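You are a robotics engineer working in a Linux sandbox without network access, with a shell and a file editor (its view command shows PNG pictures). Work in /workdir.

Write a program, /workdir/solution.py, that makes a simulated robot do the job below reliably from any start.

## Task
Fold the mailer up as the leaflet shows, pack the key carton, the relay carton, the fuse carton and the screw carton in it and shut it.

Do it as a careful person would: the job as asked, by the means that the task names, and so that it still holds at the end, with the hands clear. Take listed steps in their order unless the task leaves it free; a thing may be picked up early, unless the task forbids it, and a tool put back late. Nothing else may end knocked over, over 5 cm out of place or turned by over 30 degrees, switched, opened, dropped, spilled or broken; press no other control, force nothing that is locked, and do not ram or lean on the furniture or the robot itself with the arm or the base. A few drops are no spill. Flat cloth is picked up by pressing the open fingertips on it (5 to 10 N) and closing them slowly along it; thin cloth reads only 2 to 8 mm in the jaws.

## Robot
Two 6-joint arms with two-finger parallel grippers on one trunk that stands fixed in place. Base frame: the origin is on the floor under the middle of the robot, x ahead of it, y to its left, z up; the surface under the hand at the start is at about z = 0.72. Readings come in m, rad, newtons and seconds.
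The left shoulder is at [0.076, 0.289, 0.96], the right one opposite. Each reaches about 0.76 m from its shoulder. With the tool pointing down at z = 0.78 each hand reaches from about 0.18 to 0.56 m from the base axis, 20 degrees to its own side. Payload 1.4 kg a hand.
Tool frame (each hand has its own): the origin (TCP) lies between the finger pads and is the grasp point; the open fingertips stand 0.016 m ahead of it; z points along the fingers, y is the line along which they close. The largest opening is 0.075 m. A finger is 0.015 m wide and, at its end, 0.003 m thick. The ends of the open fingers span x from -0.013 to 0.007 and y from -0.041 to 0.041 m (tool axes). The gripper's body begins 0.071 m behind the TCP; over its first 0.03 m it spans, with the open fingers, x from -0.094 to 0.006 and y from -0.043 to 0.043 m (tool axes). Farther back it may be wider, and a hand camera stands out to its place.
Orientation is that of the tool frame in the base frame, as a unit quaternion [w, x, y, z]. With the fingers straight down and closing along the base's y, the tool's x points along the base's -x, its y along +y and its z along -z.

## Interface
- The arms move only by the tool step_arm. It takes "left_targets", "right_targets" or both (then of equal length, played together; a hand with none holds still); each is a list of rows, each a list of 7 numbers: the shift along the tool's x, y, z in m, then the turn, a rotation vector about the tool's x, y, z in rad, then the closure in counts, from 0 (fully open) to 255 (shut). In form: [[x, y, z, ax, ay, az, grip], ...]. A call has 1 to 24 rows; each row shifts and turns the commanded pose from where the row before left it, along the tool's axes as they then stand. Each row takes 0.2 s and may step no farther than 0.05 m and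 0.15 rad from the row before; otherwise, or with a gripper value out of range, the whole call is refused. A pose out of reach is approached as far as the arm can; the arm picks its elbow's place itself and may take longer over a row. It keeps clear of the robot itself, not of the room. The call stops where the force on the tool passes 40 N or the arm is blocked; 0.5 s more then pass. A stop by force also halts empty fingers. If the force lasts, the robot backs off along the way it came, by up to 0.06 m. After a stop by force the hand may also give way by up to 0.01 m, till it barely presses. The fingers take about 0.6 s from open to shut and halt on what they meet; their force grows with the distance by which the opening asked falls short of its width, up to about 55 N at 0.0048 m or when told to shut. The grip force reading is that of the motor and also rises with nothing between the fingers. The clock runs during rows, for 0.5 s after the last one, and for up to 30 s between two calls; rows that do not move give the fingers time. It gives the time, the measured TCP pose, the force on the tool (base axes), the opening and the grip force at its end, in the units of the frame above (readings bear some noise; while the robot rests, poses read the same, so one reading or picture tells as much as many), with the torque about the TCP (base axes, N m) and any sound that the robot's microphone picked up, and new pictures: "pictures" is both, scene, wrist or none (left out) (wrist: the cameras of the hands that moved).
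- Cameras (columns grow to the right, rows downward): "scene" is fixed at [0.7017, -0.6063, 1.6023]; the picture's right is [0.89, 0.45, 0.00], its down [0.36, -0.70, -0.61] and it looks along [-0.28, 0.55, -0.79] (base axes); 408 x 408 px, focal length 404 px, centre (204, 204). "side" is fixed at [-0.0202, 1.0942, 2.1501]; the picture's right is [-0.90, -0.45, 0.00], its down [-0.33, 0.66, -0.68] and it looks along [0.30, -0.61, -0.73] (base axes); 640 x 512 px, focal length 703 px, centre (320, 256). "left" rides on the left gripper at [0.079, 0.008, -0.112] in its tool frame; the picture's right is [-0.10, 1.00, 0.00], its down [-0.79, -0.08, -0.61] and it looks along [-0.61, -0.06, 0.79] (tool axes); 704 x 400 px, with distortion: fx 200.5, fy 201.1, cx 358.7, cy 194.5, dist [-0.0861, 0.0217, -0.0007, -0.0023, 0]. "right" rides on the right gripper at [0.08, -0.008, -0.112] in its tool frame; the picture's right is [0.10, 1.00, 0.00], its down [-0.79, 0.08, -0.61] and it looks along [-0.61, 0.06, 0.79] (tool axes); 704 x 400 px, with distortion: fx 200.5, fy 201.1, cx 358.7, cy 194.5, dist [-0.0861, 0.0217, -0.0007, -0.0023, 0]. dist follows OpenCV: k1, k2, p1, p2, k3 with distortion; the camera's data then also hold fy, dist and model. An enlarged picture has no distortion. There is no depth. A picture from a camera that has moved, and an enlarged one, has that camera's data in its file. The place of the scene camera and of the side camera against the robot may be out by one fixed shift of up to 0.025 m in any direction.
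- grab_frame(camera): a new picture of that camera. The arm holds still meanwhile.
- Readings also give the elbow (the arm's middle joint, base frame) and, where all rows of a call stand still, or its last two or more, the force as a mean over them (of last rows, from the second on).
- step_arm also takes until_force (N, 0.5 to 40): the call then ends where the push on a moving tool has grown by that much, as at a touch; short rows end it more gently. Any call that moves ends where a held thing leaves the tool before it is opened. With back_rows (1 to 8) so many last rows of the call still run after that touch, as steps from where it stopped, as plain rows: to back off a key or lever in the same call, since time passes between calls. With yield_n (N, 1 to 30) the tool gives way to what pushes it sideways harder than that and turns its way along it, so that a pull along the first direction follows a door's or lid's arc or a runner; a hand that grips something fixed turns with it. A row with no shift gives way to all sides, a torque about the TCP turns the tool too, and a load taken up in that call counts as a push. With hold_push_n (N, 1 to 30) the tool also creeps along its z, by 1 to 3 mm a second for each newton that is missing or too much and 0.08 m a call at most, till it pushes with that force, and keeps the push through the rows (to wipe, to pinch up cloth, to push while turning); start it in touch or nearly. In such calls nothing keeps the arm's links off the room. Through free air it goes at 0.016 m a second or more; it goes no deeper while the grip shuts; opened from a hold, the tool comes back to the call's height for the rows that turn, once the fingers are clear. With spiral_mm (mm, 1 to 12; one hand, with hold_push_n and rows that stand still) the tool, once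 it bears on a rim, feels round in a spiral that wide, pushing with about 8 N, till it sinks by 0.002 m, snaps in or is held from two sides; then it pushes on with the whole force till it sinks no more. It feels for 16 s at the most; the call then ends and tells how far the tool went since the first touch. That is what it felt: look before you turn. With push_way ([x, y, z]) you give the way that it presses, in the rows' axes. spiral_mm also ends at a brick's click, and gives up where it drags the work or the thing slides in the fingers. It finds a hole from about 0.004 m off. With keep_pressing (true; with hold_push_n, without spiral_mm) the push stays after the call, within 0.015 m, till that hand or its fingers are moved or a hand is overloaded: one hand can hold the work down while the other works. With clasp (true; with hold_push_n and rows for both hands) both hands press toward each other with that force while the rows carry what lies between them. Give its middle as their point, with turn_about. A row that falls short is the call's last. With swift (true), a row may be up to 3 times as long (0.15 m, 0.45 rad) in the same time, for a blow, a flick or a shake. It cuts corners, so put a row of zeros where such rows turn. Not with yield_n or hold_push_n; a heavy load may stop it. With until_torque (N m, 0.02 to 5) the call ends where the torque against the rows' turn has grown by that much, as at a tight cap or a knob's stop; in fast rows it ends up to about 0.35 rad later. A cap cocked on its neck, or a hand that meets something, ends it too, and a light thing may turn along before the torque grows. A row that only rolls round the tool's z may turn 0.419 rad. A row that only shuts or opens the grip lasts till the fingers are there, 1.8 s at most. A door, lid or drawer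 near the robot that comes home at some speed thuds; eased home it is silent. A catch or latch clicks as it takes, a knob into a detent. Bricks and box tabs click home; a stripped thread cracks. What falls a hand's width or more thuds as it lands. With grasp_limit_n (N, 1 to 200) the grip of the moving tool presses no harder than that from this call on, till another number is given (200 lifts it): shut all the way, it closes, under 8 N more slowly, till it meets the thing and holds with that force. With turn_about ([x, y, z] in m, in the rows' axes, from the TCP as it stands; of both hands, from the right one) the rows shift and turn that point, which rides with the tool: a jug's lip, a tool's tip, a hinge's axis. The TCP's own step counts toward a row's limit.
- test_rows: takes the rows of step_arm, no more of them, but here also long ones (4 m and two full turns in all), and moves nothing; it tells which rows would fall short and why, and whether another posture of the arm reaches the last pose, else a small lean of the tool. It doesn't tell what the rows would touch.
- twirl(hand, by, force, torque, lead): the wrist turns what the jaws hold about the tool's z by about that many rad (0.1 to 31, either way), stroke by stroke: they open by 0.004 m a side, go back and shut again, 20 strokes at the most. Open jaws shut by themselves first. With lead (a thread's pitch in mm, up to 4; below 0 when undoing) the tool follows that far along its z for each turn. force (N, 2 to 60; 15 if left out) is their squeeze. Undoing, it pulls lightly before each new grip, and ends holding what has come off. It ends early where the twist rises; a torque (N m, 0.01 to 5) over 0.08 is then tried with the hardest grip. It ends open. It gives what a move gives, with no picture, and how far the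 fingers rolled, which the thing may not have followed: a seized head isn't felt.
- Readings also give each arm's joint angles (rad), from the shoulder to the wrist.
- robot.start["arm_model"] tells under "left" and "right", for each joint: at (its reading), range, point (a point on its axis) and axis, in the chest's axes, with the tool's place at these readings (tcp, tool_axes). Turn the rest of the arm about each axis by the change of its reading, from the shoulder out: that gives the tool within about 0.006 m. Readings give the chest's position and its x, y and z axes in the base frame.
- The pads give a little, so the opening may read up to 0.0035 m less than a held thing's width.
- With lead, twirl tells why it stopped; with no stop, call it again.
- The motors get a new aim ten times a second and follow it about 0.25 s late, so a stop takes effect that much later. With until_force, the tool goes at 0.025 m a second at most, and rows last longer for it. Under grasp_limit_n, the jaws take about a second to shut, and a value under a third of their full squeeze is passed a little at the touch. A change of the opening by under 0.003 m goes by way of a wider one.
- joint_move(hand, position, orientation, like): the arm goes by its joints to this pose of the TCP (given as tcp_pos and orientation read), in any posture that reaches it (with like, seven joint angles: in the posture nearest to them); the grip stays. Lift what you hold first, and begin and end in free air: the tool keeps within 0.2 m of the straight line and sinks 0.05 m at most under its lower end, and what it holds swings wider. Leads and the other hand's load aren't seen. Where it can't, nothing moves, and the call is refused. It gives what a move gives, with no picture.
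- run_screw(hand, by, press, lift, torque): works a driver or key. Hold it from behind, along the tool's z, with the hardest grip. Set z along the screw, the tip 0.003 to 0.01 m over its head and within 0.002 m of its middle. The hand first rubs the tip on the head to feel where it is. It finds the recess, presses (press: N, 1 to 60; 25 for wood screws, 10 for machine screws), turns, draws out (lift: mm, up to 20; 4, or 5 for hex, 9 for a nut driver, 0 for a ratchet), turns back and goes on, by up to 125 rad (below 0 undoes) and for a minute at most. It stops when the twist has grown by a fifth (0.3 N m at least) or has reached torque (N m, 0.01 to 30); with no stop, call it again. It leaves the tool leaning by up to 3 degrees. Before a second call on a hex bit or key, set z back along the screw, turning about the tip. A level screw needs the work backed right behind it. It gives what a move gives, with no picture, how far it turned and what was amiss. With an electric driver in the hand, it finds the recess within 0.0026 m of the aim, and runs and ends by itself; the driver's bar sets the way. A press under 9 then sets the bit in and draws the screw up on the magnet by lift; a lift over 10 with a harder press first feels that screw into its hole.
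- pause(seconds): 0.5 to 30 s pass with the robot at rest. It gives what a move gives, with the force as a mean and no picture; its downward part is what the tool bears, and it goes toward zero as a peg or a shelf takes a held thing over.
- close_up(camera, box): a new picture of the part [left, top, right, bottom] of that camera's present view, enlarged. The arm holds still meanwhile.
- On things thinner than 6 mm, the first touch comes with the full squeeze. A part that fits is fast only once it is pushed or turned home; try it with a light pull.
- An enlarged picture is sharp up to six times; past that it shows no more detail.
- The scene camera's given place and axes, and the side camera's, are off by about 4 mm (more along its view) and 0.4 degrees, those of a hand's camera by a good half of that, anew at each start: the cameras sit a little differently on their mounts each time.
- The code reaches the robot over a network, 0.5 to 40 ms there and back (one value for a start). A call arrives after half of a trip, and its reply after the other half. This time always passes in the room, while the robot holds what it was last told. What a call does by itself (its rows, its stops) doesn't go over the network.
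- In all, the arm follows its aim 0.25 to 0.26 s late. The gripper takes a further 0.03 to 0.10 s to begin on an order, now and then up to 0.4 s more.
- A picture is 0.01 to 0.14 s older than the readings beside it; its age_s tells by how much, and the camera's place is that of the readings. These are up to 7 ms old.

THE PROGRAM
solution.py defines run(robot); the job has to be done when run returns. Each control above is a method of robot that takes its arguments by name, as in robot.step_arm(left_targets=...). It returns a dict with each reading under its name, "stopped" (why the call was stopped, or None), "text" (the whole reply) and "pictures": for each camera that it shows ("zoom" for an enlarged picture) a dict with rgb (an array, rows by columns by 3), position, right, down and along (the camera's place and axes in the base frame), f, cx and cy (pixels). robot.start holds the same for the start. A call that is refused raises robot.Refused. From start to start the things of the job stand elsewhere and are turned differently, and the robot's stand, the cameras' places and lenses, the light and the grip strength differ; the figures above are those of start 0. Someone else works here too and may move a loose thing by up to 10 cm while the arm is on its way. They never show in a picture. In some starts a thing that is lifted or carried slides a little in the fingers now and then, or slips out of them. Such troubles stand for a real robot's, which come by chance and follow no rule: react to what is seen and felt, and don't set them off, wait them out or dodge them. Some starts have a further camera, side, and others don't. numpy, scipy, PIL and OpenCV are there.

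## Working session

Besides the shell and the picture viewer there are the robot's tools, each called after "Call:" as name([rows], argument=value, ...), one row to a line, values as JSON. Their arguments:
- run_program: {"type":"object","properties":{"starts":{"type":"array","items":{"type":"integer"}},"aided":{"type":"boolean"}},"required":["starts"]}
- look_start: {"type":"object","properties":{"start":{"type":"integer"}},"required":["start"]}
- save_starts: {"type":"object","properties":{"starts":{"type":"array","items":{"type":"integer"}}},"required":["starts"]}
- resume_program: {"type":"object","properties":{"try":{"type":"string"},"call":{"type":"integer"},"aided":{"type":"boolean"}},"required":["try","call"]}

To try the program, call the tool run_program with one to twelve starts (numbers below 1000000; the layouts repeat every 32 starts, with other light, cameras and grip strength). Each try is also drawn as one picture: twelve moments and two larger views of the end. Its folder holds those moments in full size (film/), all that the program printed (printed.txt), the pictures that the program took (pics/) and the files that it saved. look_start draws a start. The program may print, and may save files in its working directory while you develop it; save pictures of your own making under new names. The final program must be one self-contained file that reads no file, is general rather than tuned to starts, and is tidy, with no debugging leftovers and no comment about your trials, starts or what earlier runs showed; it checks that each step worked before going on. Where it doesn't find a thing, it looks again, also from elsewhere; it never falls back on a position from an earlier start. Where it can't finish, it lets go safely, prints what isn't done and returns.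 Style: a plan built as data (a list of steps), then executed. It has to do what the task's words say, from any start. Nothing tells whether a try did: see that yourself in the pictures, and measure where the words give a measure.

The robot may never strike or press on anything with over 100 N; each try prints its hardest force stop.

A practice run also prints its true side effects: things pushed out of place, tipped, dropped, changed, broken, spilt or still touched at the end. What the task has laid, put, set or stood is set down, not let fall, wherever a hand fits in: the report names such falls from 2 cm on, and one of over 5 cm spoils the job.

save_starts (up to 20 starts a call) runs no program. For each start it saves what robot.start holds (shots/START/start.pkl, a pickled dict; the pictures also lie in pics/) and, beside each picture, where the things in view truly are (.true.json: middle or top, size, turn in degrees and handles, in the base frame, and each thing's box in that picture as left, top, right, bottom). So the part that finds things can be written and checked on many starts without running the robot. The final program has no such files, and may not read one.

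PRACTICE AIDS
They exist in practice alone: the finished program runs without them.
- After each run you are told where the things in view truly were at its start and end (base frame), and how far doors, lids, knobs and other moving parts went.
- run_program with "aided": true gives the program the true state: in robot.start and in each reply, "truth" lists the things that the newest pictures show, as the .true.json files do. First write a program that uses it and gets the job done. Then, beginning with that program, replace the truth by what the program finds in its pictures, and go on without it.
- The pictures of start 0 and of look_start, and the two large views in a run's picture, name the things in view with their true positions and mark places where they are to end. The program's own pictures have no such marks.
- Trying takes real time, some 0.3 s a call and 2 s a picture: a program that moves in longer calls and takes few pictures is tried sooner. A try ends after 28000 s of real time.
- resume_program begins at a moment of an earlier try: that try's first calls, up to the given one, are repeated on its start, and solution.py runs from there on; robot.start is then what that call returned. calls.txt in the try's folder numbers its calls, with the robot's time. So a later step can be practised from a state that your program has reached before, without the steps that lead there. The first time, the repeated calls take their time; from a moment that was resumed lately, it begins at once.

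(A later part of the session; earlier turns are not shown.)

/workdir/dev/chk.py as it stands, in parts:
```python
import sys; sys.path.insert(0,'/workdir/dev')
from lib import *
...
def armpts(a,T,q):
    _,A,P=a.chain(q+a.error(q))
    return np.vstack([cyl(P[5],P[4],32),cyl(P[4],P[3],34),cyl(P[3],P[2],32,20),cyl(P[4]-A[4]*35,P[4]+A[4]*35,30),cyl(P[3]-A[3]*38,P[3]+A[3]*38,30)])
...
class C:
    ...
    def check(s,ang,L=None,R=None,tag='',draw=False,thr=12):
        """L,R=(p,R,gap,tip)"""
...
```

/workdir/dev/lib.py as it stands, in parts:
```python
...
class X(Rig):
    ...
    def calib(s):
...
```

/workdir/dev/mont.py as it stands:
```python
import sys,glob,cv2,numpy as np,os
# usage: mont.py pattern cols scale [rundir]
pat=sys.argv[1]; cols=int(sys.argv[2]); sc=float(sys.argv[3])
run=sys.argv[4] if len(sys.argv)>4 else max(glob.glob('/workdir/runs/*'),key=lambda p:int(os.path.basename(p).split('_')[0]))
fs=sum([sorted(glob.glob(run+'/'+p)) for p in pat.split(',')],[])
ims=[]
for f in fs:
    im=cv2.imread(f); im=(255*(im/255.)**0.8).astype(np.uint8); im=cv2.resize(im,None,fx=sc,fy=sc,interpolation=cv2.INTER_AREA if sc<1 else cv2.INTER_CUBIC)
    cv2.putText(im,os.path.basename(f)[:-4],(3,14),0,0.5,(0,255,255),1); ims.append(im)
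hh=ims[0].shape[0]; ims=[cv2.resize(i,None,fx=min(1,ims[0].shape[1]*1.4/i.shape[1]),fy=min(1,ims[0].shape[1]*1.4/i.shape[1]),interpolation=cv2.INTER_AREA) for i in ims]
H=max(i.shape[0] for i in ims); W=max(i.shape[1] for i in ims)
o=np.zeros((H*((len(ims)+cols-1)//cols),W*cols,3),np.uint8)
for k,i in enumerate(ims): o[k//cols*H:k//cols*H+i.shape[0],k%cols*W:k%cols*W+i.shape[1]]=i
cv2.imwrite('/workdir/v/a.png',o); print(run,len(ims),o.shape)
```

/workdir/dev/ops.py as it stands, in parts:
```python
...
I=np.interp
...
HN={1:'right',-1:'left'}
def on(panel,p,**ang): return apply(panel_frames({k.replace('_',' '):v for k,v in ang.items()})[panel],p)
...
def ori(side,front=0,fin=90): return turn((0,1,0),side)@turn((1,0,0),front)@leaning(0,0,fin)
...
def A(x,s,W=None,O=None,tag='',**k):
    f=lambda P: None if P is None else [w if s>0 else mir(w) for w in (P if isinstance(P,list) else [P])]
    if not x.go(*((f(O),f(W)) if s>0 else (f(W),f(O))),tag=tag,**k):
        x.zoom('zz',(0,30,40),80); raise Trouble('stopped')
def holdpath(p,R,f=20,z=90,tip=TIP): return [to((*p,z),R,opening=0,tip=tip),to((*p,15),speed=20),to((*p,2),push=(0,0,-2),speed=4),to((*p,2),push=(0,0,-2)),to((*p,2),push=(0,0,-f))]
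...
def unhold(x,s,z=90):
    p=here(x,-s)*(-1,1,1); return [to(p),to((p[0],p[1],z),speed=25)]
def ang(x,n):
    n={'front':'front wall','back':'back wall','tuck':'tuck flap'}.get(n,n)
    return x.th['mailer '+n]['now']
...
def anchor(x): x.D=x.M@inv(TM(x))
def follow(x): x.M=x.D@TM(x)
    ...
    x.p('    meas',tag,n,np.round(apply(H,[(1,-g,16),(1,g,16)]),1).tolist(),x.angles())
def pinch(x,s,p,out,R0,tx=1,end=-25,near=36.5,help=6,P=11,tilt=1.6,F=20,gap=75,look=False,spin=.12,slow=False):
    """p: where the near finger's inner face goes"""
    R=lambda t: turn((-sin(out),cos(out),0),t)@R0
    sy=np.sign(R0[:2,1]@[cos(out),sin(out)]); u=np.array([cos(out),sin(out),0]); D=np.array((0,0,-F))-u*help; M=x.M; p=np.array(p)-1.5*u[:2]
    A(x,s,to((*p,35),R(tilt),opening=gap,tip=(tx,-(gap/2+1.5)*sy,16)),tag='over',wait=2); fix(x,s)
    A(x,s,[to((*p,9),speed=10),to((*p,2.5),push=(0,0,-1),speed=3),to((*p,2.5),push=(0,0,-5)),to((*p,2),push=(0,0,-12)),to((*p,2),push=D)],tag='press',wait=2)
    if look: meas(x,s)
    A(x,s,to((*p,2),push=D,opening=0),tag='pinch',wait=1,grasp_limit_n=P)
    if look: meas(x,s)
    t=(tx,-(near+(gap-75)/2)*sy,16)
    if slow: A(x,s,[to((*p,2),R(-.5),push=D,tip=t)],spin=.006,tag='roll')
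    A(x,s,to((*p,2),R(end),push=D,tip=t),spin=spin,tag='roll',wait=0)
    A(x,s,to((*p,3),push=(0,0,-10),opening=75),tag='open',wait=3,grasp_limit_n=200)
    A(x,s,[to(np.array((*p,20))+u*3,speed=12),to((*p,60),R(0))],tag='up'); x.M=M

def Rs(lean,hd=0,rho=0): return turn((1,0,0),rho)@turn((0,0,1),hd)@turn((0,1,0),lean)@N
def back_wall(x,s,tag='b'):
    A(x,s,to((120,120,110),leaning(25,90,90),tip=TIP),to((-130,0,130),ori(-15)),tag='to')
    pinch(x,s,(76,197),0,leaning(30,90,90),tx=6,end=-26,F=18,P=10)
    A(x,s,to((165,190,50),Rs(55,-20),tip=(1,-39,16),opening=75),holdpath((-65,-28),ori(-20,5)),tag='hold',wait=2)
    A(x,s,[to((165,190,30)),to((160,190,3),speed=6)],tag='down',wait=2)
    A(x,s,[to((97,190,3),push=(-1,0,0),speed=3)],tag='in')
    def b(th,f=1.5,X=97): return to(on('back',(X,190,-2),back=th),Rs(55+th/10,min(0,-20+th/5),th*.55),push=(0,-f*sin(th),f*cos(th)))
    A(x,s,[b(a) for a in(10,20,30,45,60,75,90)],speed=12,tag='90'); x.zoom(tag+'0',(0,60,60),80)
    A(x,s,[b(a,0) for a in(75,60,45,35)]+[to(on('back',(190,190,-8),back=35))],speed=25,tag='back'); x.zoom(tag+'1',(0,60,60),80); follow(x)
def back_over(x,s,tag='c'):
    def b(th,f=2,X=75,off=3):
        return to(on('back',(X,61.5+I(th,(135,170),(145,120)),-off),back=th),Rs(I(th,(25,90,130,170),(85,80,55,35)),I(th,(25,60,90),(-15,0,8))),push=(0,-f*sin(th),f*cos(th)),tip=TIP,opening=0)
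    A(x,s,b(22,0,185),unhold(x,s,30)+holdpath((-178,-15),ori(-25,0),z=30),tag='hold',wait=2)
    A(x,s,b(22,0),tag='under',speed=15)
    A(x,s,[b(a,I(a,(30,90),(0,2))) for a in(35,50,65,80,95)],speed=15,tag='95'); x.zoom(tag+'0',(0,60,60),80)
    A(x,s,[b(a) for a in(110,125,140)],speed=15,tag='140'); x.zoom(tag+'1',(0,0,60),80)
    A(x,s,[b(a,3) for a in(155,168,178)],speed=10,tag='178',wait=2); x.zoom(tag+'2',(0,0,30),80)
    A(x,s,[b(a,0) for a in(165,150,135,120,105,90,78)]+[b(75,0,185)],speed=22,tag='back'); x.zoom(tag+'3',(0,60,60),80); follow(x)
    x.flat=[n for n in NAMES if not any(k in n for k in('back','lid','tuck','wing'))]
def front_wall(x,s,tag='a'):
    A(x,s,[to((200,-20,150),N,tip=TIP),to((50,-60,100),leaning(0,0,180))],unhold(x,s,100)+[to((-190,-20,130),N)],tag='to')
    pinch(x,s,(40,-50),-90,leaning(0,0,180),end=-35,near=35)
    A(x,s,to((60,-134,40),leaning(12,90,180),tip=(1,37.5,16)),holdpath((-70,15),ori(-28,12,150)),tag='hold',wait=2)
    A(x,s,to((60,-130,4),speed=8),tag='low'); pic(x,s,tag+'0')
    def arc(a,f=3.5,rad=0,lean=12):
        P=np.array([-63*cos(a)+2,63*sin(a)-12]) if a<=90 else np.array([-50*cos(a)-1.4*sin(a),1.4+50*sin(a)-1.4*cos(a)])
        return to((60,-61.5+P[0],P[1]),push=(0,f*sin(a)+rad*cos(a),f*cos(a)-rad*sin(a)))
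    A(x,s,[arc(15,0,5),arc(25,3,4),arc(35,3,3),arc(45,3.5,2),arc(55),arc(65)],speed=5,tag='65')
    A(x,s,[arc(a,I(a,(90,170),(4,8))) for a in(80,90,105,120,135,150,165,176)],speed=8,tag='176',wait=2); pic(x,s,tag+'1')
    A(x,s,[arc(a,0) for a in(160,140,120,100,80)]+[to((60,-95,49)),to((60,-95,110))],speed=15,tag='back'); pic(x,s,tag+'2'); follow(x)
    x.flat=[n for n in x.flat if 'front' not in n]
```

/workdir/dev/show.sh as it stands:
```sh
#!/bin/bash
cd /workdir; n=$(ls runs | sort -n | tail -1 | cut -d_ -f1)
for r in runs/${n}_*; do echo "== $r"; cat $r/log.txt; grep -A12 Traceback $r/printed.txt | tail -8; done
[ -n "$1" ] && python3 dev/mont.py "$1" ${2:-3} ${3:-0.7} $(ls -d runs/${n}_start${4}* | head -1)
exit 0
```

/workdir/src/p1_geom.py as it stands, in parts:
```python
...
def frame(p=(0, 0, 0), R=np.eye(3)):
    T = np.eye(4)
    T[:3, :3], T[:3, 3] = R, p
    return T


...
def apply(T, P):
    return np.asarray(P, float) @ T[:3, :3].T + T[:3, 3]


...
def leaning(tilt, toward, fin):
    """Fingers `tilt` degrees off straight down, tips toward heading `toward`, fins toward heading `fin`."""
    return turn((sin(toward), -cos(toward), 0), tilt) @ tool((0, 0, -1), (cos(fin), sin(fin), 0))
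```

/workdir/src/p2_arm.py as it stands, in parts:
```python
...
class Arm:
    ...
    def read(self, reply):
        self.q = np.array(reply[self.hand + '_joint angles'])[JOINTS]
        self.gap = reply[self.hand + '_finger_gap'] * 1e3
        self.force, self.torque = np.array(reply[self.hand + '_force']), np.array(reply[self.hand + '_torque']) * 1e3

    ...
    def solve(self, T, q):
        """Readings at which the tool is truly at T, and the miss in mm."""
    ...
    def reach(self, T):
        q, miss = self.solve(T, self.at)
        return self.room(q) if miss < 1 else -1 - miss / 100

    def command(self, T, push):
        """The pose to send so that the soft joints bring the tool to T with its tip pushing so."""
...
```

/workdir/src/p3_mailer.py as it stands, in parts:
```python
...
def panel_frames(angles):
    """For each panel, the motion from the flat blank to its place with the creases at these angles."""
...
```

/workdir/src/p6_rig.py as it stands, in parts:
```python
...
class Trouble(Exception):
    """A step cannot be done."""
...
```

```bash
cd /workdir; cat > dev/dry.py <<'E'
import sys; sys.path.insert(0,'/workdir/dev')
import ops, chk, io, contextlib
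from ops import *
class Dry(X):
    """Plays ops without a robot; reports reach and clearance at the waypoints."""
    def __init__(s,x0=373,y0=-120,yaw=-91,start=28,full=True,ang=None):
        s.c=chk.C(x0,y0,yaw,start); s.arms=s.c.arms; s.M=s.c.M; s.ang=dict(ang or {}); s.fullcheck=full; s.worst=[]; s.dry=True; s.th={}; s.flat=list(NAMES)
        s.st={h:dict(p=np.array((a.side*150.,0,150)),R=N,tip=TIP,opening=75) for h,a in s.arms.items()}
        for h,a in s.arms.items(): a.aim=s.M@frame(s.st[h]['p'],N)@frame(-TIP)
    def p(s,*a): pass
    def zoom(s,*a,**k): pass
    def wz(s,*a,**k): pass
    def pic(s,*a,**k): pass
    def go(s,L=None,R=None,tag='',**k):
        P={h:(p if isinstance(p,list) else [p]) for h,p in zip(HANDS,(L,R)) if p is not None}; n=max(map(len,P.values()))
        for i in range(n):
            for h,path in P.items():
                w=path[min(i,len(path)-1)]; t=s.st[h]; a=s.arms[h]
                if w['tip'] is not None:
                    t['p']=t['p']+t['R']@(np.array(w['tip'],float)-t['tip']); t['tip']=np.array(w['tip'],float)
                for key in('p','R','opening'):
                    if w[key] is not None: t[key]=np.array(w[key],float)
                s.ang.update(w.get('ang',{})); a.tip=t['tip']; a.aim=s.M@frame(t['p'],t['R'])@frame(-t['tip'])
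                c=a.command(a.aim,s.M[:3,:3]@w['push']); room=a.reach(a.aim); rc=a.reach(c); cam=apply(c,(86,0,-117))
                plat=(cam[0]-190)/200 if 735<cam[2]<880 else 1
                s.worst.append((round(min(room,rc+.05,plat),2),tag,h[0],i,'plat' if plat<min(room,rc+.05) else ''))
            if s.fullcheck:
                b=io.StringIO()
                with contextlib.redirect_stdout(b): s.c.check(s.ang,*[(t['p'],t['R'],float(t['opening']),t['tip']) for t in(s.st['left'],s.st['right'])],tag=f'{tag}.{i}',draw=tag in getattr(s,'drawtags',()) and i==n-1)
                o=b.getvalue().strip(); import re
                if re.search(r'[fb]:\w+=|MISS|\(j|bench|plat',re.sub(r'f:(fl|lo|li|lt|ro|ri|rt)=-?\d','',o)) or int(o.split('hands=')[1])<25: print(o)
        return True
    def report(s,n=4): return sorted(set(s.worst))[:n]
ops.fix=ops.meas=ops.follow=lambda *a,**k:None
E
python3 - <<'E'
s=open('/workdir/dev/ops.py').read()
s=s.replace("spin=.12,slow=False","spin=.12,slow=True").replace("[to((*p,2),R(-.5),push=D,tip=t)],spin=.006","[to((*p,2),R(-2.5),push=D,tip=t)],spin=.008")
s=s.replace("""    A(x,s,to((*p,3),push=(0,0,-10),opening=75),tag='open'""","""    held=x.arms[HN[s]].gap>50
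    A(x,s,to((*p,3),push=(0,0,-10),opening=75),tag='open'""").replace("tag='up'); x.M=M","tag='up'); x.M=M\n    if not held: raise Trouble('slipped')")
s=s.replace("""Rs(I(th,(25,90,130,170),(85,80,55,35)),I(th,(25,60,90),(-15,0,8))),push=(0,-f*sin(th),f*cos(th)),tip=TIP,opening=0)""","""Rs(I(th,(25,90,130,170),(58,58,50,35)),I(th,(25,60,90),(-25,-5,8))),push=(0,-f*sin(th),f*cos(th)),tip=TIP,opening=0)|dict(ang=dict(back=max(th,35)))""")
s=s.replace("b(22,0,185)","b(15,0,175)").replace("b(22,0)","b(15,0,90)")
s=s.replace("push=(0,-f*sin(th),f*cos(th)))\n","push=(0,-f*sin(th),f*cos(th)))|dict(ang=dict(back=th))\n")
s=s.replace("f*cos(a)-rad*sin(a)))","f*cos(a)-rad*sin(a)))|dict(ang=dict(front=a))")
s=s.replace("    x.flat=[n for n in NAMES","    x.ang=dict(back=88); x.flat=[n for n in NAMES")
s=s.replace("(76,197),0,leaning(30,90,90),tx=6,end=-26,F=18,P=10)","(76,197),0,leaning(30,90,90),tx=6,end=-26,F=18,P=10,look=True)")
open('/workdir/dev/ops.py','w').write(s)
E
cat > /tmp/d.py <<'E'
import sys; sys.path.insert(0,'/workdir/dev')
from dry import *
x=Dry(); back_wall(x,1); back_over(x,1); front_wall(x,1); print(x.report(8))
E
time python3 /tmp/d.py
```

```text
pinch.0 | L room 0.63 | R room 1.15 f:rw=-1 | hands=172
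roll.0 | L room 0.63 | R room 1.12 f:rw=0 | hands=157
in.0 | L room 1.21 | R room 0.62 f:rw=2 | hands=170
90.0 | L room 1.21 | R room 0.58 f:rw=-1 | hands=169
90.1 | L room 1.21 | R room 0.54 f:rw=-1 | hands=159
90.2 | L room 1.21 | R room 0.50 f:rw=-1 | hands=151
90.3 | L room 1.21 | R room 0.45 f:rw=-1 | hands=141
90.4 | L room 1.21 | R room 0.39 f:rw=-1 | hands=128
90.5 | L room 1.21 | R room 0.34 f:rw=-1 | hands=120
90.6 | L room 1.21 f:lid=-1 f:lbe=1 f:lw=-0 b:lid=0 b:tuck=10 b:lbe=6 b:lw=0 | R room 0.29 f:rw=-1 | hands=123
back.0 | L room 1.21 | R room 0.34 f:rw=-1 | hands=120
back.1 | L room 1.21 | R room 0.39 f:rw=-1 | hands=128
back.2 | L room 1.21 | R room 0.45 f:rw=-1 | hands=141
back.3 | L room 1.21 | R room 0.49 f:rw=-1 | hands=147
under.0 | L room 1.14 | R room 0.59 f:rw=-1 b:rw=0 | hands=288
95.0 | L room 1.14 | R room 0.56 f:lid=-1 f:rw=-1 | hands=262
95.1 | L room 1.14 | R room 0.53 f:lid=-1 f:rw=-1 b:rw=11 | hands=255
95.2 | L room 1.14 | R room 0.45 f:lid=-1 f:rw=-1 b:rw=9 | hands=252
95.3 | L room 1.14 | R room 0.29 f:lid=-1 f:rw=-1 b:rw=9 | hands=251
95.4 | L room 1.14 | R room 0.27 f:lid=-0 f:rw=0 | hands=251
140.0 | L room 1.14 | R room 0.43 f:lid=0 f:rw=1 | hands=249
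140.1 | L room 1.14 | R room 0.58 f:lid=1 f:rw=2 | hands=246
back.2 | L room 1.14 | R room 0.70 f:lid=2 | hands=244
back.3 | L room 1.14 | R room 0.53 f:lid=1 f:rw=2 | hands=247
back.4 | L room 1.14 | R room 0.38 f:lid=-0 f:rw=1 | hands=250
back.5 | L room 1.14 | R room 0.21 f:lid=-1 f:rw=-0 | hands=251
back.6 | L room 1.14 | R room 0.31 f:lid=-1 f:rw=-1 b:rw=9 | hands=251
back.7 | L room 1.14 | R room -0.21(j3) | hands=359
press.1 | L room 0.49 | R room 0.78 f:F=0 | hands=79
press.2 | L room 0.49 | R room 0.78 f:F=0 | hands=79
press.3 | L room 0.49 | R room 0.78 f:F=0 | hands=79
press.4 | L room 0.49 | R room 0.78 f:F=0 | hands=79
pinch.0 | L room 0.49 | R room 0.78 f:F=-1 | hands=79
roll.0 | L room 0.49 | R room 0.86 f:F=1 | hands=75
roll.0 | L room 0.49 | R room 0.35 b:lid=-1 b:tuck=-1 | hands=74
open.0 | L room 0.49 | R room 0.35 f:fl=1 b:lid=-1 b:tuck=-1 | hands=74
up.0 | L room 0.49 | R room 0.32 b:lid=-1 b:tuck=-1 | hands=67
hold.0 | L room 0.29 b:lw=-0 | R room 0.57 | hands=5
hold.1 | L room 0.29 b:lw=6 | R room 0.57 | hands=6
hold.2 | L room 0.29 f:fl=0 f:lbe=-1 b:lbe=7 b:lw=3 | R room 0.57 | hands=5
hold.3 | L room 0.29 f:fl=0 f:lbe=-1 b:lbe=7 b:lw=3 | R room 0.57 | hands=5
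hold.4 | L room 0.29 f:fl=0 f:lbe=-1 b:lbe=7 b:lw=3 | R room 0.57 | hands=5
low.0 | L room 0.29 f:fl=0 f:lbe=-1 b:lbe=7 b:lw=3 | R room 0.55 | hands=12
65.0 | L room 0.29 f:fl=0 f:lbe=-1 b:lbe=7 b:lw=3 | R room 0.58 f:F=0 | hands=9
65.1 | L room 0.29 f:fl=0 f:lbe=-1 b:lbe=7 b:lw=3 | R room 0.60 f:F=0 | hands=6
65.2 | L room 0.29 f:fl=0 f:lbe=-1 b:lbe=7 b:lw=3 | R room 0.62 f:F=0 | hands=2
65.3 | L room 0.29 f:fl=0 f:lbe=-1 b:lbe=7 b:lw=3 | R room 0.65 f:F=0 | hands=2
65.4 | L room 0.29 f:fl=0 f:lbe=-1 b:lbe=7 b:lw=3 | R room 0.69 f:F=-0 | hands=2
65.5 | L room 0.29 f:fl=0 f:lbe=-1 b:lbe=7 b:lw=3 | R room 0.73 f:F=-0 | hands=4
176.0 | L room 0.29 f:fl=0 f:lbe=-1 b:lbe=7 b:lw=3 | R room 0.79 f:F=-1 | hands=3
176.1 | L room 0.29 f:fl=0 f:lbe=-1 b:lbe=7 b:lw=3 | R room 0.83 f:F=-1 | hands=3
176.2 | L room 0.29 f:fl=0 f:lbe=-1 b:lfe=5 b:lbe=7 b:lw=3 | R room 0.86 | hands=4
176.3 | L room 0.29 f:fl=0 f:lbe=-1 b:F=10 b:lfe=0 b:lbe=7 b:lw=3 | R room 0.90 | hands=3
176.4 | L room 0.29 f:fl=0 f:F=-1 f:lfe=-1 f:lbe=-1 b:lfe=2 b:lbe=7 b:lw=3 | R room 0.93 | hands=3
176.5 | L room 0.29 f:fl=0 f:F=-1 f:lfe=1 f:lbe=-1 b:lfe=12 b:lbe=7 b:lw=3 | R room 0.96 f:lid=-1 b:tuck=9 | hands=13
176.6 | L room 0.29 f:fl=0 f:F=1 f:lbe=-1 b:lbe=7 b:lw=3 | R room 0.97 f:B=-1 f:lid=0 b:lid=8 b:tuck=3 | hands=24
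176.7 | L room 0.29 f:fl=0 f:lbe=-1 b:lbe=7 b:lw=3 | R room 0.98 f:B=-1 b:lid=3 b:tuck=1 | hands=27
back.0 | L room 0.29 f:fl=0 f:F=-1 f:lbe=-1 b:lbe=7 b:lw=3 | R room 0.97 f:B=-1 f:lid=-1 b:tuck=5 | hands=21
back.1 | L room 0.29 f:fl=0 f:F=-1 f:lfe=-0 f:lbe=-1 b:lfe=6 b:lbe=7 b:lw=3 | R room 0.94 f:lid=3 | hands=6
back.2 | L room 0.29 f:fl=0 f:lbe=-1 b:F=10 b:lfe=0 b:lbe=7 b:lw=3 | R room 0.90 | hands=3
back.3 | L room 0.29 f:fl=0 f:lbe=-1 b:lfe=8 b:lbe=7 b:lw=3 | R room 0.85 | hands=4
back.4 | L room 0.29 f:fl=0 f:lbe=-1 b:lbe=7 b:lw=3 | R room 0.79 f:F=-1 | hands=3
back.5 | L room 0.29 f:fl=0 f:lbe=-1 b:lbe=7 b:lw=3 | R room 0.70 | hands=2
back.6 | L room 0.29 f:fl=0 f:lbe=-1 b:lbe=7 b:lw=3 | R room 0.81 | hands=20
[(np.float64(-0.21), 'back', 'r', 7, ''), (np.float64(0.15), 'hold', 'l', 4, 'plat'), (np.float64(0.21), 'back', 'r', 5, ''), (np.float64(0.24), '178', 'r', 0, 'plat'), (np.float64(0.24), '178', 'r', 1, 'plat'), (np.float64(0.24), '178', 'r', 2, 'plat'), (np.float64(0.27), '95', 'r', 4, ''), (np.float64(0.29), '90', 'r', 6, '')]
real	0m10.283s
user	0m9.870s
sys	0m0.142s
```

```bash
cd /workdir; cat >> dev/dry.py <<'E'
from scipy.spatial import cKDTree
_PP={}
def panel_pts(ang,skip=('floor',)):
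    out=[]
    for n,T in panel_frames(ang).items():
        if n in skip: continue
        if n not in _PP:
            O=np.array(PANELS[n][3],np.float32); g=np.mgrid[O[:,0].min():O[:,0].max()+1:5,O[:,1].min():O[:,1].max()+1:5].reshape(2,-1).T
            g=np.array([q for q in g if cv2.pointPolygonTest(O,tuple(map(float,q)),False)>=0]); e=EDGES[EDGES[:,0]==NAMES.index(n)][:,1:3]
            _PP[n]=np.c_[np.vstack([g,e]),np.full(len(g)+len(e),1.4)]
        P=apply(T,_PP[n]); out.append(P[P[:,2]>5])
    return np.vstack(out)
def hand_pts(c,h,p,R,gap,tip):
    a=c.arms[h]; T=frame(p,R)@frame(-np.array(tip,float)); q,miss=a.solve(c.M@T,a.at); f,b=chk.hand(gap)
    return np.vstack([apply(T,f),apply(T,b),apply(inv(c.M),chk.armpts(a,None,q))]),(a.room(q) if miss<1 else -1)
class Rec(Dry):
    """Records what one hand and the card sweep."""
    def __init__(s,*a,h='right',tags=None,**k): Dry.__init__(s,*a,full=False,**k); s.h=h; s.card=[]; s.hand=[]; s.tags=tags
    def go(s,L=None,R=None,tag='',**k):
        path=R if s.h=='right' else L
        for w in ([] if path is None else path if isinstance(path,list) else [path]):
            Dry.go(s,**{'R' if s.h=='right' else 'L':w},tag=tag)
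            if s.tags and tag not in s.tags: continue
            t=s.st[s.h]; s.card.append(panel_pts(s.ang)); s.hand.append(hand_pts(s.c,s.h,t['p'],t['R'],float(t['opening']),t['tip'])[0][::2])
        return True
def best_hold(x,h='left',box=((-90,20),(-50,45)),n=900,cost=lambda v:0,Ms=((365,-100,-90),(395,-40,-90))):
    card,hand=cKDTree(np.vstack(x.card)),cKDTree(np.vstack(x.hand)); cs=[chk.C(*m) for m in Ms]; rng=np.random.default_rng(0)
    lo=np.array([box[0][0],box[1][0],-45,-20,-20.]); hi=np.array([box[0][1],box[1][1],45,45,200.]); res=[]
    def ev(v):
        R=ori(*v[2:]); p=np.array((*v[:2],2)); P,room=hand_pts(cs[0],h,p,R,0,TIP); P=P[::2]
        room=min(room,*[c.arms[h].reach(c.M@frame(p,R)@frame(-TIP)) for c in cs[1:]])
        dc,dh=card.query(P,distance_upper_bound=60)[0].min(),hand.query(P,distance_upper_bound=90)[0].min(); cam=apply(cs[0].M@frame(p,R)@frame(-TIP),(86,0,-117))
        tilt=np.degrees(np.arccos(-R[2,2]))
        return min(dc,dh-22,room*100-15,(cam[0]-205 if cam[2]<880 else 99),22)-.15*max(0,tilt-20)-cost(v),round(dc),round(min(dh,90)),round(room,2),round(tilt)
    for i in range(n):
        v=rng.uniform(lo,hi) if i<n/3 else np.clip(res[rng.integers(4)][1]+rng.normal(size=5)*(6,6,4,4,12),lo,hi)
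        res.append((ev(v),v)); res.sort(key=lambda r:-r[0][0])
    for r in res[:2]: print(np.round(r[0],2),np.round(r[1]))
E
python3 - <<'E'
s=open('/workdir/dev/ops.py').read()
i=s.index('def front_wall'); s=s[:i]+'''def front_pinch(x,s):
    A(x,s,to((40,-50,100),leaning(0,0,180),tip=TIP),to((-190,-20,130),N,tip=TIP),tag='to')
    pinch(x,s,(40,-50),-90,leaning(0,0,180),end=-35,near=35)
    x.flat=[n for n in NAMES if 'front' not in n]
def front_wall(x,s,tag='a',hold=((-70,-5),ori(-28,12,90))):
    A(x,s,[to((200,-60,150),N,tip=TIP),to((60,-130,100),leaning(12,90,180),tip=(1,37.5,16),opening=75)],unhold(x,s,100),tag='to')
    A(x,s,to((60,-134,40)),holdpath(*hold),tag='hold',wait=2)
    A(x,s,to((60,-130,4),speed=8),tag='low'); pic(x,s,tag+'0')
    def arc(a,f=3.5,rad=0):
        P=np.array([-63*cos(a)+2,63*sin(a)-12]) if a<=90 else np.array([-50*cos(a)-1.4*sin(a),1.4+50*sin(a)-1.4*cos(a)]); g=I(a,(120,165),(75,30))
        return to((60,-61.5+P[0],P[1]),leaning(I(a,(105,150),(12,22)),90,180),push=(0,f*sin(a)+rad*cos(a),f*cos(a)-rad*sin(a)),opening=g,tip=(1,g/2,16))|dict(ang=dict(front=max(a,15)))
    A(x,s,[arc(15,0,5),arc(25,3,4),arc(35,3,3),arc(45,3.5,2),arc(55),arc(65)],speed=5,tag='65')
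    A(x,s,[arc(a,I(a,(90,170),(4,8))) for a in(80,90,105,120,135,150,165,176)],speed=8,tag='176',wait=2); pic(x,s,tag+'1')
    A(x,s,[arc(a,0) for a in(165,150,135,120,100,80)]+[to((60,-95,49)),to((60,-95,110))],speed=12,tag='back'); pic(x,s,tag+'2'); follow(x)
'''
s=s.replace("x.flat=[n for n in NAMES if not any","x.flat=[n for n in x.flat if not any")
s=s.replace("def back_wall(x,s,tag='b')","def back_wall(x,s,tag='b',hold=((-65,-28),ori(-20,5)))").replace("holdpath((-65,-28),ori(-20,5))","holdpath(*hold)")
s=s.replace("+[b(75,0,185)]","+[to((150,125,125),Rs(40,-25))]")
s=s.replace("for a in(10,20,30,45,60,75,90)]","for a in(10,20,30,45,60,72,82)]").replace("for a in(75,60,45,35)]+[to(on('back',(190,190,-8),back=35))]","for a in(70,55,40,30)]+[to(on('back',(190,190,-8),back=30))]")
open('/workdir/dev/ops.py','w').write(s)
E
cat > /tmp/d.py <<'E'
import sys; sys.path.insert(0,'/workdir/dev')
from dry import *
x=Rec(ang=dict(front=15),tags=('in','90','back')); back_wall(x,1); best_hold(x,cost=lambda v:abs(v[0])*.05+max(0,-v[1]-15)*.15)
x=Rec(ang=dict(back=90),tags=('hold','low','65','176','back')); front_wall(x,1); best_hold(x,cost=lambda v:abs(v[0])*.03)
E
time python3 /tmp/d.py
```

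```text
Traceback (most recent call last):
  File "/tmp/d.py", line 3, in <module>
    x=Rec(ang=dict(front=15),tags=('in','90','back')); back_wall(x,1); best_hold(x,cost=lambda v:abs(v[0])*.05+max(0,-v[1]-15)*.15)
                                                                       ~~~~~~~~~^^^^^^^^^^^^^^^^^^^^^^^^^^^^^^^^^^^^^^^^^^^^^^^^^^^
  File "/workdir/dev/dry.py", line 71, in best_hold
    res.append((ev(v),v)); res.sort(key=lambda r:-r[0][0])
                ~~^^^
  File "/workdir/dev/dry.py", line 68, in ev
    return min(dc,dh-22,room*100-15,(cam[0]-205 if cam[2]<880 else 99),22)-.15*max(0,tilt-20)-cost(v),round(dc),round(min(dh,90)),round(room,2),round(tilt)
                                                                                                      ~~~~~^^^^
OverflowError: cannot convert float infinity to integer

real	0m9.841s
user	0m9.364s
sys	0m0.149s
```

```bash
cd /workdir; sed -i 's/round(dc),/round(min(dc,60)),/' dev/dry.py; time python3 /tmp/d.py
```

```text
[21.98 53.   47.    1.   19.  ] [  0. -14. -10.  16. -20.]
[21.97 58.   45.    1.05 20.  ] [ -1.  -7. -13.  15. -20.]
[-0.33  1.   23.    0.77 16.  ] [-57.  40. -16.  -2.  96.]
[-0.49  1.   27.    0.21 10.  ] [-56.  45.  -8.  -6.  81.]
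real	0m45.827s
user	0m45.050s
sys	0m0.077s
```

```bash
cd /workdir; sed -i "s/hold=((-65,-28),ori(-20,5))/hold=((-25,-12),ori(-14,10,0))/; s/hold=((-70,-5),ori(-28,12,90))/hold=((-78,28),ori(-22,14,0))/" dev/ops.py
cat > /tmp/d.py <<'E'
import sys; sys.path.insert(0,'/workdir/dev')
from dry import *
x=Dry(); x.ang=dict(front=15); back_wall(x,1); x.fullcheck=False;  back_over(x,1); x.fullcheck=True; front_wall(x,1); print(x.report(5))
E
python3 /tmp/d.py | grep -E "L room [0-9.-]+( |\()[^|]|hands=([0-9]|1[0-9]|2[0-4])$|^\[" | cut -c1-150
cat > solution.py <<'E'
import sys; sys.path.insert(0,'/workdir/dev')
from ops import *
def run(robot):
    x=X(robot); x.calib(); anchor(x)
    front_pinch(x,1); back_wall(x,1); back_over(x,1); front_wall(x,1); x.zoom('d',(0,0,60),80)
E
```

```text
hold.1 | L room 1.26 b:lw=12 | R room 0.57 | hands=11
hold.2 | L room 1.23 b:lid=12 b:lw=11 | R room 0.57 | hands=14
hold.3 | L room 1.23 b:lid=12 b:lw=11 | R room 0.57 | hands=14
hold.4 | L room 1.23 b:lid=12 b:lw=11 | R room 0.57 | hands=14
low.0 | L room 1.23 b:lid=12 b:lw=11 | R room 0.55 | hands=10
65.0 | L room 1.23 b:lid=12 b:lw=11 | R room 0.58 f:F=0 | hands=2
65.1 | L room 1.23 b:lid=12 b:lw=11 | R room 0.60 f:F=0 | hands=2
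65.2 | L room 1.23 b:lid=12 b:lw=11 | R room 0.62 f:F=0 | hands=2
65.3 | L room 1.23 b:lid=12 b:lw=11 | R room 0.65 f:F=0 | hands=2
65.4 | L room 1.23 b:lid=12 b:lw=11 | R room 0.69 f:F=-0 | hands=3
65.5 | L room 1.23 b:lid=12 b:lw=11 | R room 0.73 f:F=-0 | hands=7
176.0 | L room 1.23 b:lid=12 b:lw=11 | R room 0.79 f:F=-1 | hands=7
176.1 | L room 1.23 b:lid=12 b:lw=11 | R room 0.83 f:F=-1 | hands=6
176.2 | L room 1.23 b:F=12 b:lid=12 b:lw=11 | R room 0.86 | hands=2
176.3 | L room 1.23 b:F=5 b:lid=12 b:lfe=4 b:lw=11 | R room 0.84 | hands=3
176.4 | L room 1.23 b:lid=12 b:lw=11 | R room 0.79 | hands=3
176.5 | L room 1.23 b:lid=12 b:lw=11 | R room 0.73 | hands=1
176.6 | L room 1.23 b:lid=12 b:lw=11 | R room 0.71 | hands=2
176.7 | L room 1.23 b:lid=12 b:lw=11 | R room 0.72 | hands=1
back.0 | L room 1.23 b:lid=12 b:lw=11 | R room 0.71 | hands=2
back.1 | L room 1.23 b:lid=12 b:lw=11 | R room 0.73 | hands=1
back.2 | L room 1.23 b:lid=12 b:lw=11 | R room 0.79 | hands=3
back.3 | L room 1.23 b:F=5 b:lid=12 b:lfe=4 b:lw=11 | R room 0.84 | hands=3
back.4 | L room 1.23 b:lid=12 b:lw=11 | R room 0.85 | hands=4
back.5 | L room 1.23 b:lid=12 b:lw=11 | R room 0.79 f:F=-1 | hands=7
back.6 | L room 1.23 b:lid=12 b:lw=11 | R room 0.70 | hands=11
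back.7 | L room 1.23 b:lid=12 b:lw=11 | R room 0.81 | hands=13
[(np.float64(0.21), 'back', 'r', 5, ''), (np.float64(0.24), '178', 'r', 0, 'plat'), (np.float64(0.24), '178', 'r', 1, 'plat'), (np.float64(0.24), '178
```

```bash
cd /workdir; python3 - <<'E'
s=open('/workdir/dev/ops.py').read()
i=s.index('def front_wall'); a,b=s[:i],s[i:]
b=b.replace("((-78,28),ori(-22,14,0))","((-85,28),ori(-28,14,0))").replace("to((60,","to((82,").replace("leaning(12,90,180)","ori(15,12,180)").replace("leaning(I(a,(105,150),(12,22)),90,180)","ori(15,I(a,(105,150),(12,22)),180)")
open('/workdir/dev/ops.py','w').write(a+b)
E
sed -i 's/back_wall(x,1); x.fullcheck=False;/x.fullcheck=False; back_wall(x,1);/' /tmp/d.py
python3 /tmp/d.py | cut -c1-150 | awk 'NR%2==0'
```

```text
hold.2 | L room 1.24 b:lid=12 b:lw=12 | R room 0.36 | hands=60
hold.4 | L room 1.24 b:lid=12 b:lw=12 | R room 0.36 | hands=60
65.0 | L room 1.24 b:lid=12 b:lw=12 | R room 0.36 f:F=-0 | hands=44
65.2 | L room 1.24 b:lid=12 b:lw=12 | R room 0.42 f:F=-0 | hands=52
65.4 | L room 1.24 b:lid=12 b:lw=12 | R room 0.49 f:F=-1 | hands=55
176.0 | L room 1.24 b:lid=12 b:lw=12 | R room 0.60 f:F=-1 | hands=60
176.2 | L room 1.24 b:lid=12 b:lw=12 | R room 0.68 | hands=57
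176.4 | L room 1.24 b:lid=12 b:lw=12 | R room 0.61 | hands=45
176.6 | L room 1.24 b:lid=12 b:lw=12 | R room 0.53 | hands=38
back.0 | L room 1.24 b:lid=12 b:lw=12 | R room 0.53 | hands=38
back.2 | L room 1.24 b:lid=12 b:lw=12 | R room 0.61 | hands=45
back.4 | L room 1.24 b:lid=12 b:lw=12 | R room 0.67 | hands=59
back.6 | L room 1.24 b:lid=12 b:lw=12 | R room 0.51 | hands=60
[(np.float64(0.21), 'back', 'r', 5, ''), (np.float64(0.24), '178', 'r', 0, 'plat'), (np.float64(0.24), '178', 'r', 1, 'plat'), (np.float64(0.24), '178
```

Call:
run_program(starts=[28], aided=true)

```text
start 28: the program crashed; ended at 125 s after 59 calls; force stops 1, the hardest at 43 N; side effects: kit box front is still touched; kit box left side is still touched; picture: runs/051_start28/film.png
truly, at the start (base frame, m): mailer middle [0.373, -0.12, 0.721], turned -91.0 degrees; key carton middle [0.305, 0.154, 0.728], turned -101.0 degrees; mailer inside top [0.377, -0.12, 0.723], turned -91.0 degrees; relay carton middle [0.5, 0.094, 0.73], turned -6.0 degrees; fuse carton middle [0.466, -0.332, 0.728], turned -17.0 degrees; screw carton middle [0.334, -0.416, 0.728], turned -169.0 degrees; mailer left front ear middle [0.283, 0.009, 0.721], turned to -0.0 degrees (shut 90.0, open 0.0); mailer left outer wall middle [0.375, 0.015, 0.721], turned to 0.0 degrees (shut 90.0, open 0.0); mailer left wall top middle [0.376, 0.05, 0.721], turned to 0.0 degrees (shut 90.0, open 0.0); mailer right front ear middle [0.28, -0.246, 0.721], turned to -0.0 degrees (shut 90.0, open 0.0); mailer front wall middle [0.28, -0.119, 0.721], turned to 0.0 degrees (shut 90.0, open 0.0); mailer right outer wall middle [0.371, -0.255, 0.721], turned to 0.0 degrees (shut 90.0, open 0.0); mailer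 left inner wall middle [0.376, 0.084, 0.721], turned to 0.0 degrees (shut 90.0, open 0.0); mailer right wall top middle [0.371, -0.29, 0.721], turned to 0.0 degrees (shut 90.0, open 0.0); mailer right inner wall middle [0.37, -0.324, 0.721], turned to 0.0 degrees (shut 90.0, open 0.0); mailer right back ear middle [0.463, -0.249, 0.721], turned to 0.0 degrees (shut 90.0, open 0.0)
truly, at the end (base frame, m): mailer middle [0.381, -0.167, 0.721], turned -91.0 degrees; key carton middle [0.305, 0.154, 0.728], turned -101.0 degrees; mailer inside top [0.385, -0.167, 0.723], turned -91.0 degrees; relay carton middle [0.5, 0.094, 0.73], turned -6.0 degrees; fuse carton middle [0.466, -0.332, 0.728], turned -17.0 degrees; screw carton middle [0.335, -0.421, 0.728], turned -178.0 degrees; mailer left outer wall middle [0.384, -0.032, 0.721], turned to -0.0 degrees (shut 90.0, open 0.0); mailer left wall top middle [0.385, 0.003, 0.722], turned to 1.0 degrees (shut 90.0, open 0.0); mailer left back ear middle [0.452, -0.042, 0.751], turned to -1.2 degrees (shut 90.0, open 0.0); mailer left front ear middle [0.343, -0.04, 0.745], turned to -12.6 degrees (shut 90.0, open 0.0); mailer front wall middle [0.344, -0.166, 0.741], turned to 141.8 degrees (shut 90.0, open 0.0); mailer left inner wall middle [0.386, 0.037, 0.723], turned to 0.9 degrees (shut 90.0, open 0.0); mailer right front ear middle [0.336, -0.293, 0.745], turned to -12.3 degrees (shut 90.0, open 0.0); mailer back wall middle [0.449, -0.169, 0.752], turned to 78.2 degrees (shut 90.0, open 0.0); mailer right outer wall middle [0.377, -0.302, 0.722], turned to 0.0 degrees (shut 90.0, open 0.0); mailer lid middle [0.441, -0.169, 0.841], turned to 25.5 degrees (shut 90.0, open 0.0)
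truly, parts that move: mailer left front ear turns from 90 (shut) to 0 (open) degrees: -0 at the start, -12.6 to 1.9 on the way, -12.6 at the end; mailer left outer wall turns from 90 (shut) to 0 (open) degrees: 0 at the start, -0.1 to 3.4 on the way, -0 at the end; mailer left wall top turns from 90 (shut) to 0 (open) degrees: 0 at the start, -1 to 1 on the way, 1 at the end; mailer right front ear turns from 90 (shut) to 0 (open) degrees: -0 at the start, -12.3 to -0 on the way, -12.3 at the end; mailer front wall turns from 90 (shut) to 0 (open) degrees: 0 at the start, 0 to 141.8 on the way, 141.8 at the end; mailer right outer wall turns from 90 (shut) to 0 (open) degrees: 0 at the start, 0 to 0.5 on the way, 0 at the end; mailer left inner wall turns from 90 (shut) to 0 (open) degrees: 0 at the start, 0 to 1.3 on the way, 0.9 at the end; mailer right wall top turns from 90 (shut) to 0 (open) degrees: 0 at the start, 0 to 0.2 on the way, 0.2 at the end
Traceback (most recent call last):
  File "solution.py", line 5, in run
    front_pinch(x,1); back_wall(x,1); back_over(x,1); front_wall(x,1); x.zoom('d',(0,0,60),80)
                                                      ~~~~~~~~~~^^^^^
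  File "/workdir/dev/ops.py", line 88, in front_wall
    A(x,s,[arc(a,I(a,(90,170),(4,8))) for a in(80,90,105,120,135,150,165,176)],speed=8,tag='176',wait=2); pic(x,s,tag+'1')
    ~^^^^^^^^^^^^^^^^^^^^^^^^^^^^^^^^^^^^^^^^^^^^^^^^^^^^^^^^^^^^^^^^^^^^^^^^^^^^^^^^^^^^^^^^^^^^^^^^^^^
  File "/workdir/dev/ops.py", line 19, in A
    x.zoom('zz',(0,30,40),80); raise Trouble('stopped')
                               ^^^^^^^^^^^^^^^^^^^^^^^^
lib.Trouble: stopped
```

```bash
cd /workdir; dev/show.sh 'b*.png,c*.png,a*.png,d.png,zz.png' 4 0.7 | cut -c1-170
```

```text
== runs/051_start28
cal 0.76 [0,-3] -0.7 off[22,-2,-15,-32,22,-79] g[-3,-8,-8,-7,0,3] off[-9,-5,-13,5,16,65] g[-9,-3,4,0,11,2]
#13 to L[-189,-20,131] e[1,0,1] F[-1,-2,0] R[39,-50,100] e[-1,0,0] F[0,1,0] 
#14 over R[40,-50,33] e[0,-2,-2] F[2,0,2] 
    fix  209 at tip [-4.8 -1.1  0.9] [ 0.1  0.7 -0.1]  M[-3,0,1],1,0
#16 press R[41,-51,1] e[1,-2,-1] F[0,-6,23] 
#17 pinch R[41,-49,1] e[1,0,-1] F[1,-6,21] gap69.4 
#18 roll R[42,-51,1] e[2,-3,-1] F[0,-8,21] gap69.4 
#19 roll R[44,-50,0] e[4,-1,-2] F[1,-8,20] gap66.3 
#20 open R[42,-53,3] e[2,-5,0] F[0,-1,9] 
#21 up R[40,-48,60] e[0,0,0] F[-1,0,-1] 
#22 to L[-128,-1,129] e[2,-1,-1] F[-1,-2,0] R[120,119,109] e[0,-1,-1] F[0,-1,0] 
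#23 over R[74,195,35] e[-1,-2,0] F[0,-2,0] 
    fix  136 at tip [ 0.8  2.  -0.3] [ 0.3  0.  -0. ]  M[-3,0,2],1,0
#25 press R[69,194,2] e[-6,-3,0] F[4,-1,21] 
    meas  124 [[150.8, 197.7, 3.1], [75.6, 197.3, 5.3]]  M[-3,-2,3],1,0
#27 pinch R[68,192,1] e[-7,-5,-1] F[2,0,19] gap70.2 
    meas  124 [[146.8, 198.3, 2.9], [76.6, 197.4, 5.1]]  M[-3,-2,3],1,0
#29 roll R[68,192,1] e[-6,-5,-1] F[7,-1,22] gap68.3 
#30 roll R[66,193,1] e[-9,-4,-1] F[6,-1,19] gap65.3 
#31 open R[74,192,3] e[0,-5,0] F[0,-1,10] 
#32 up R[75,195,57] e[1,-2,-3] F[0,2,-1] 
#34 hold L[-27,-14,4] e[-2,-2,2] F[0,-2,24] R[166,189,49] e[1,-1,-1] F[-2,-1,0] 
#35 down R[161,187,1] e[1,-3,-2] F[0,-1,1] 
#36 in R[106,189,2] e[9,-1,-1] F[4,2,0] 
#37 90 R[102,81,120] e[5,-2,-9] F[1,3,-2] 
    b0 B=77 F=16 lid=7 rlw=26 M[-3,0,1],1,0
#39 back R[191,175,57] e[1,-2,0] F[-2,-2,0] 
    b1 B=31 F=16 rlw=15 M[-3,0,1],1,0
#42 hold L[-181,-14,2] e[-3,1,0] F[0,-2,22] R[175,203,36] e[0,0,1] F[-1,-2,0] 
#43 under R[94,202,32] e[4,-1,-2] F[2,2,0] 
#44 95 R[77,51,143] e[2,-3,-3] F[2,3,0] 
    c0 lbe=-5 lfe=2 liw=1 low=3 lid=5 rlw=15 M[-3,0,11],1,5
#46 140 R[74,-48,96] e[-1,-4,1] F[0,4,1] 
    c1 lbe=-2 lfe=1 liw=1 lwt=-1 lid=10 rlw=15 M[-3,0,2],1,0
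#48 178 R[74,-60,23] e[-1,-1,13] F[4,0,14] 
    c2 lbe=-12 lfe=1 liw=1 lwt=-1 lid=54 rlw=11 M[-3,0,1],1,0
#50 back R[149,122,123] e[-1,-3,-2] F[0,3,0] 
    c3 lbe=-1 lfe=1 liw=1 lwt=-1 lid=26 rbe=-1 rlw=11 M[-3,0,2],1,0
#52 to L[-178,-16,99] e[0,-1,-1] F[0,1,0] R[81,-131,102] e[-1,-1,2] F[0,1,0] 
#54 hold L[-90,25,4] e[-5,-3,2] F[-1,-2,25] R[82,-137,40] e[0,-3,0] F[1,1,1] 
#55 low R[82,-133,4] e[0,-3,0] F[0,-1,0] 
    a0 F=10 lbe=-1 lfe=1 liw=1 lwt=1 M[41,-3,1],-4,0
#57 65 R[93,-107,40] e[11,-21,-5] F[2,-6,-2] 
#58 176 R[90,-16,33] e[0,0,0] F[-1,-3,7] STOP row 18 (right hand): the force on the tool passed its limit at 43 N (the readin
    zz B=78 F=142 lbe=-1 lfe=-13 liw=1 lwt=1 lid=26 rfe=-12 M[44,9,1],1,0
  File "solution.py", line 5, in run
    front_pinch(x,1); back_wall(x,1); back_over(x,1); front_wall(x,1); x.zoom('d',(0,0,60),80)
                                                      ~~~~~~~~~~^^^^^
  File "/workdir/dev/ops.py", line 88, in front_wall
    A(x,s,[arc(a,I(a,(90,170),(4,8))) for a in(80,90,105,120,135,150,165,176)],speed=8,tag='176',wait=2); pic(x,s,tag+'1')
    ~^^^^^^^^^^^^^^^^^^^^^^^^^^^^^^^^^^^^^^^^^^^^^^^^^^^^^^^^^^^^^^^^^^^^^^^^^^^^^^^^^^^^^^^^^^^^^^^^^^^
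  File "/workdir/dev/ops.py", line 19, in A
    x.zoom('zz',(0,30,40),80); raise Trouble('stopped')
runs/051_start28 8 (572, 1600, 3)
```

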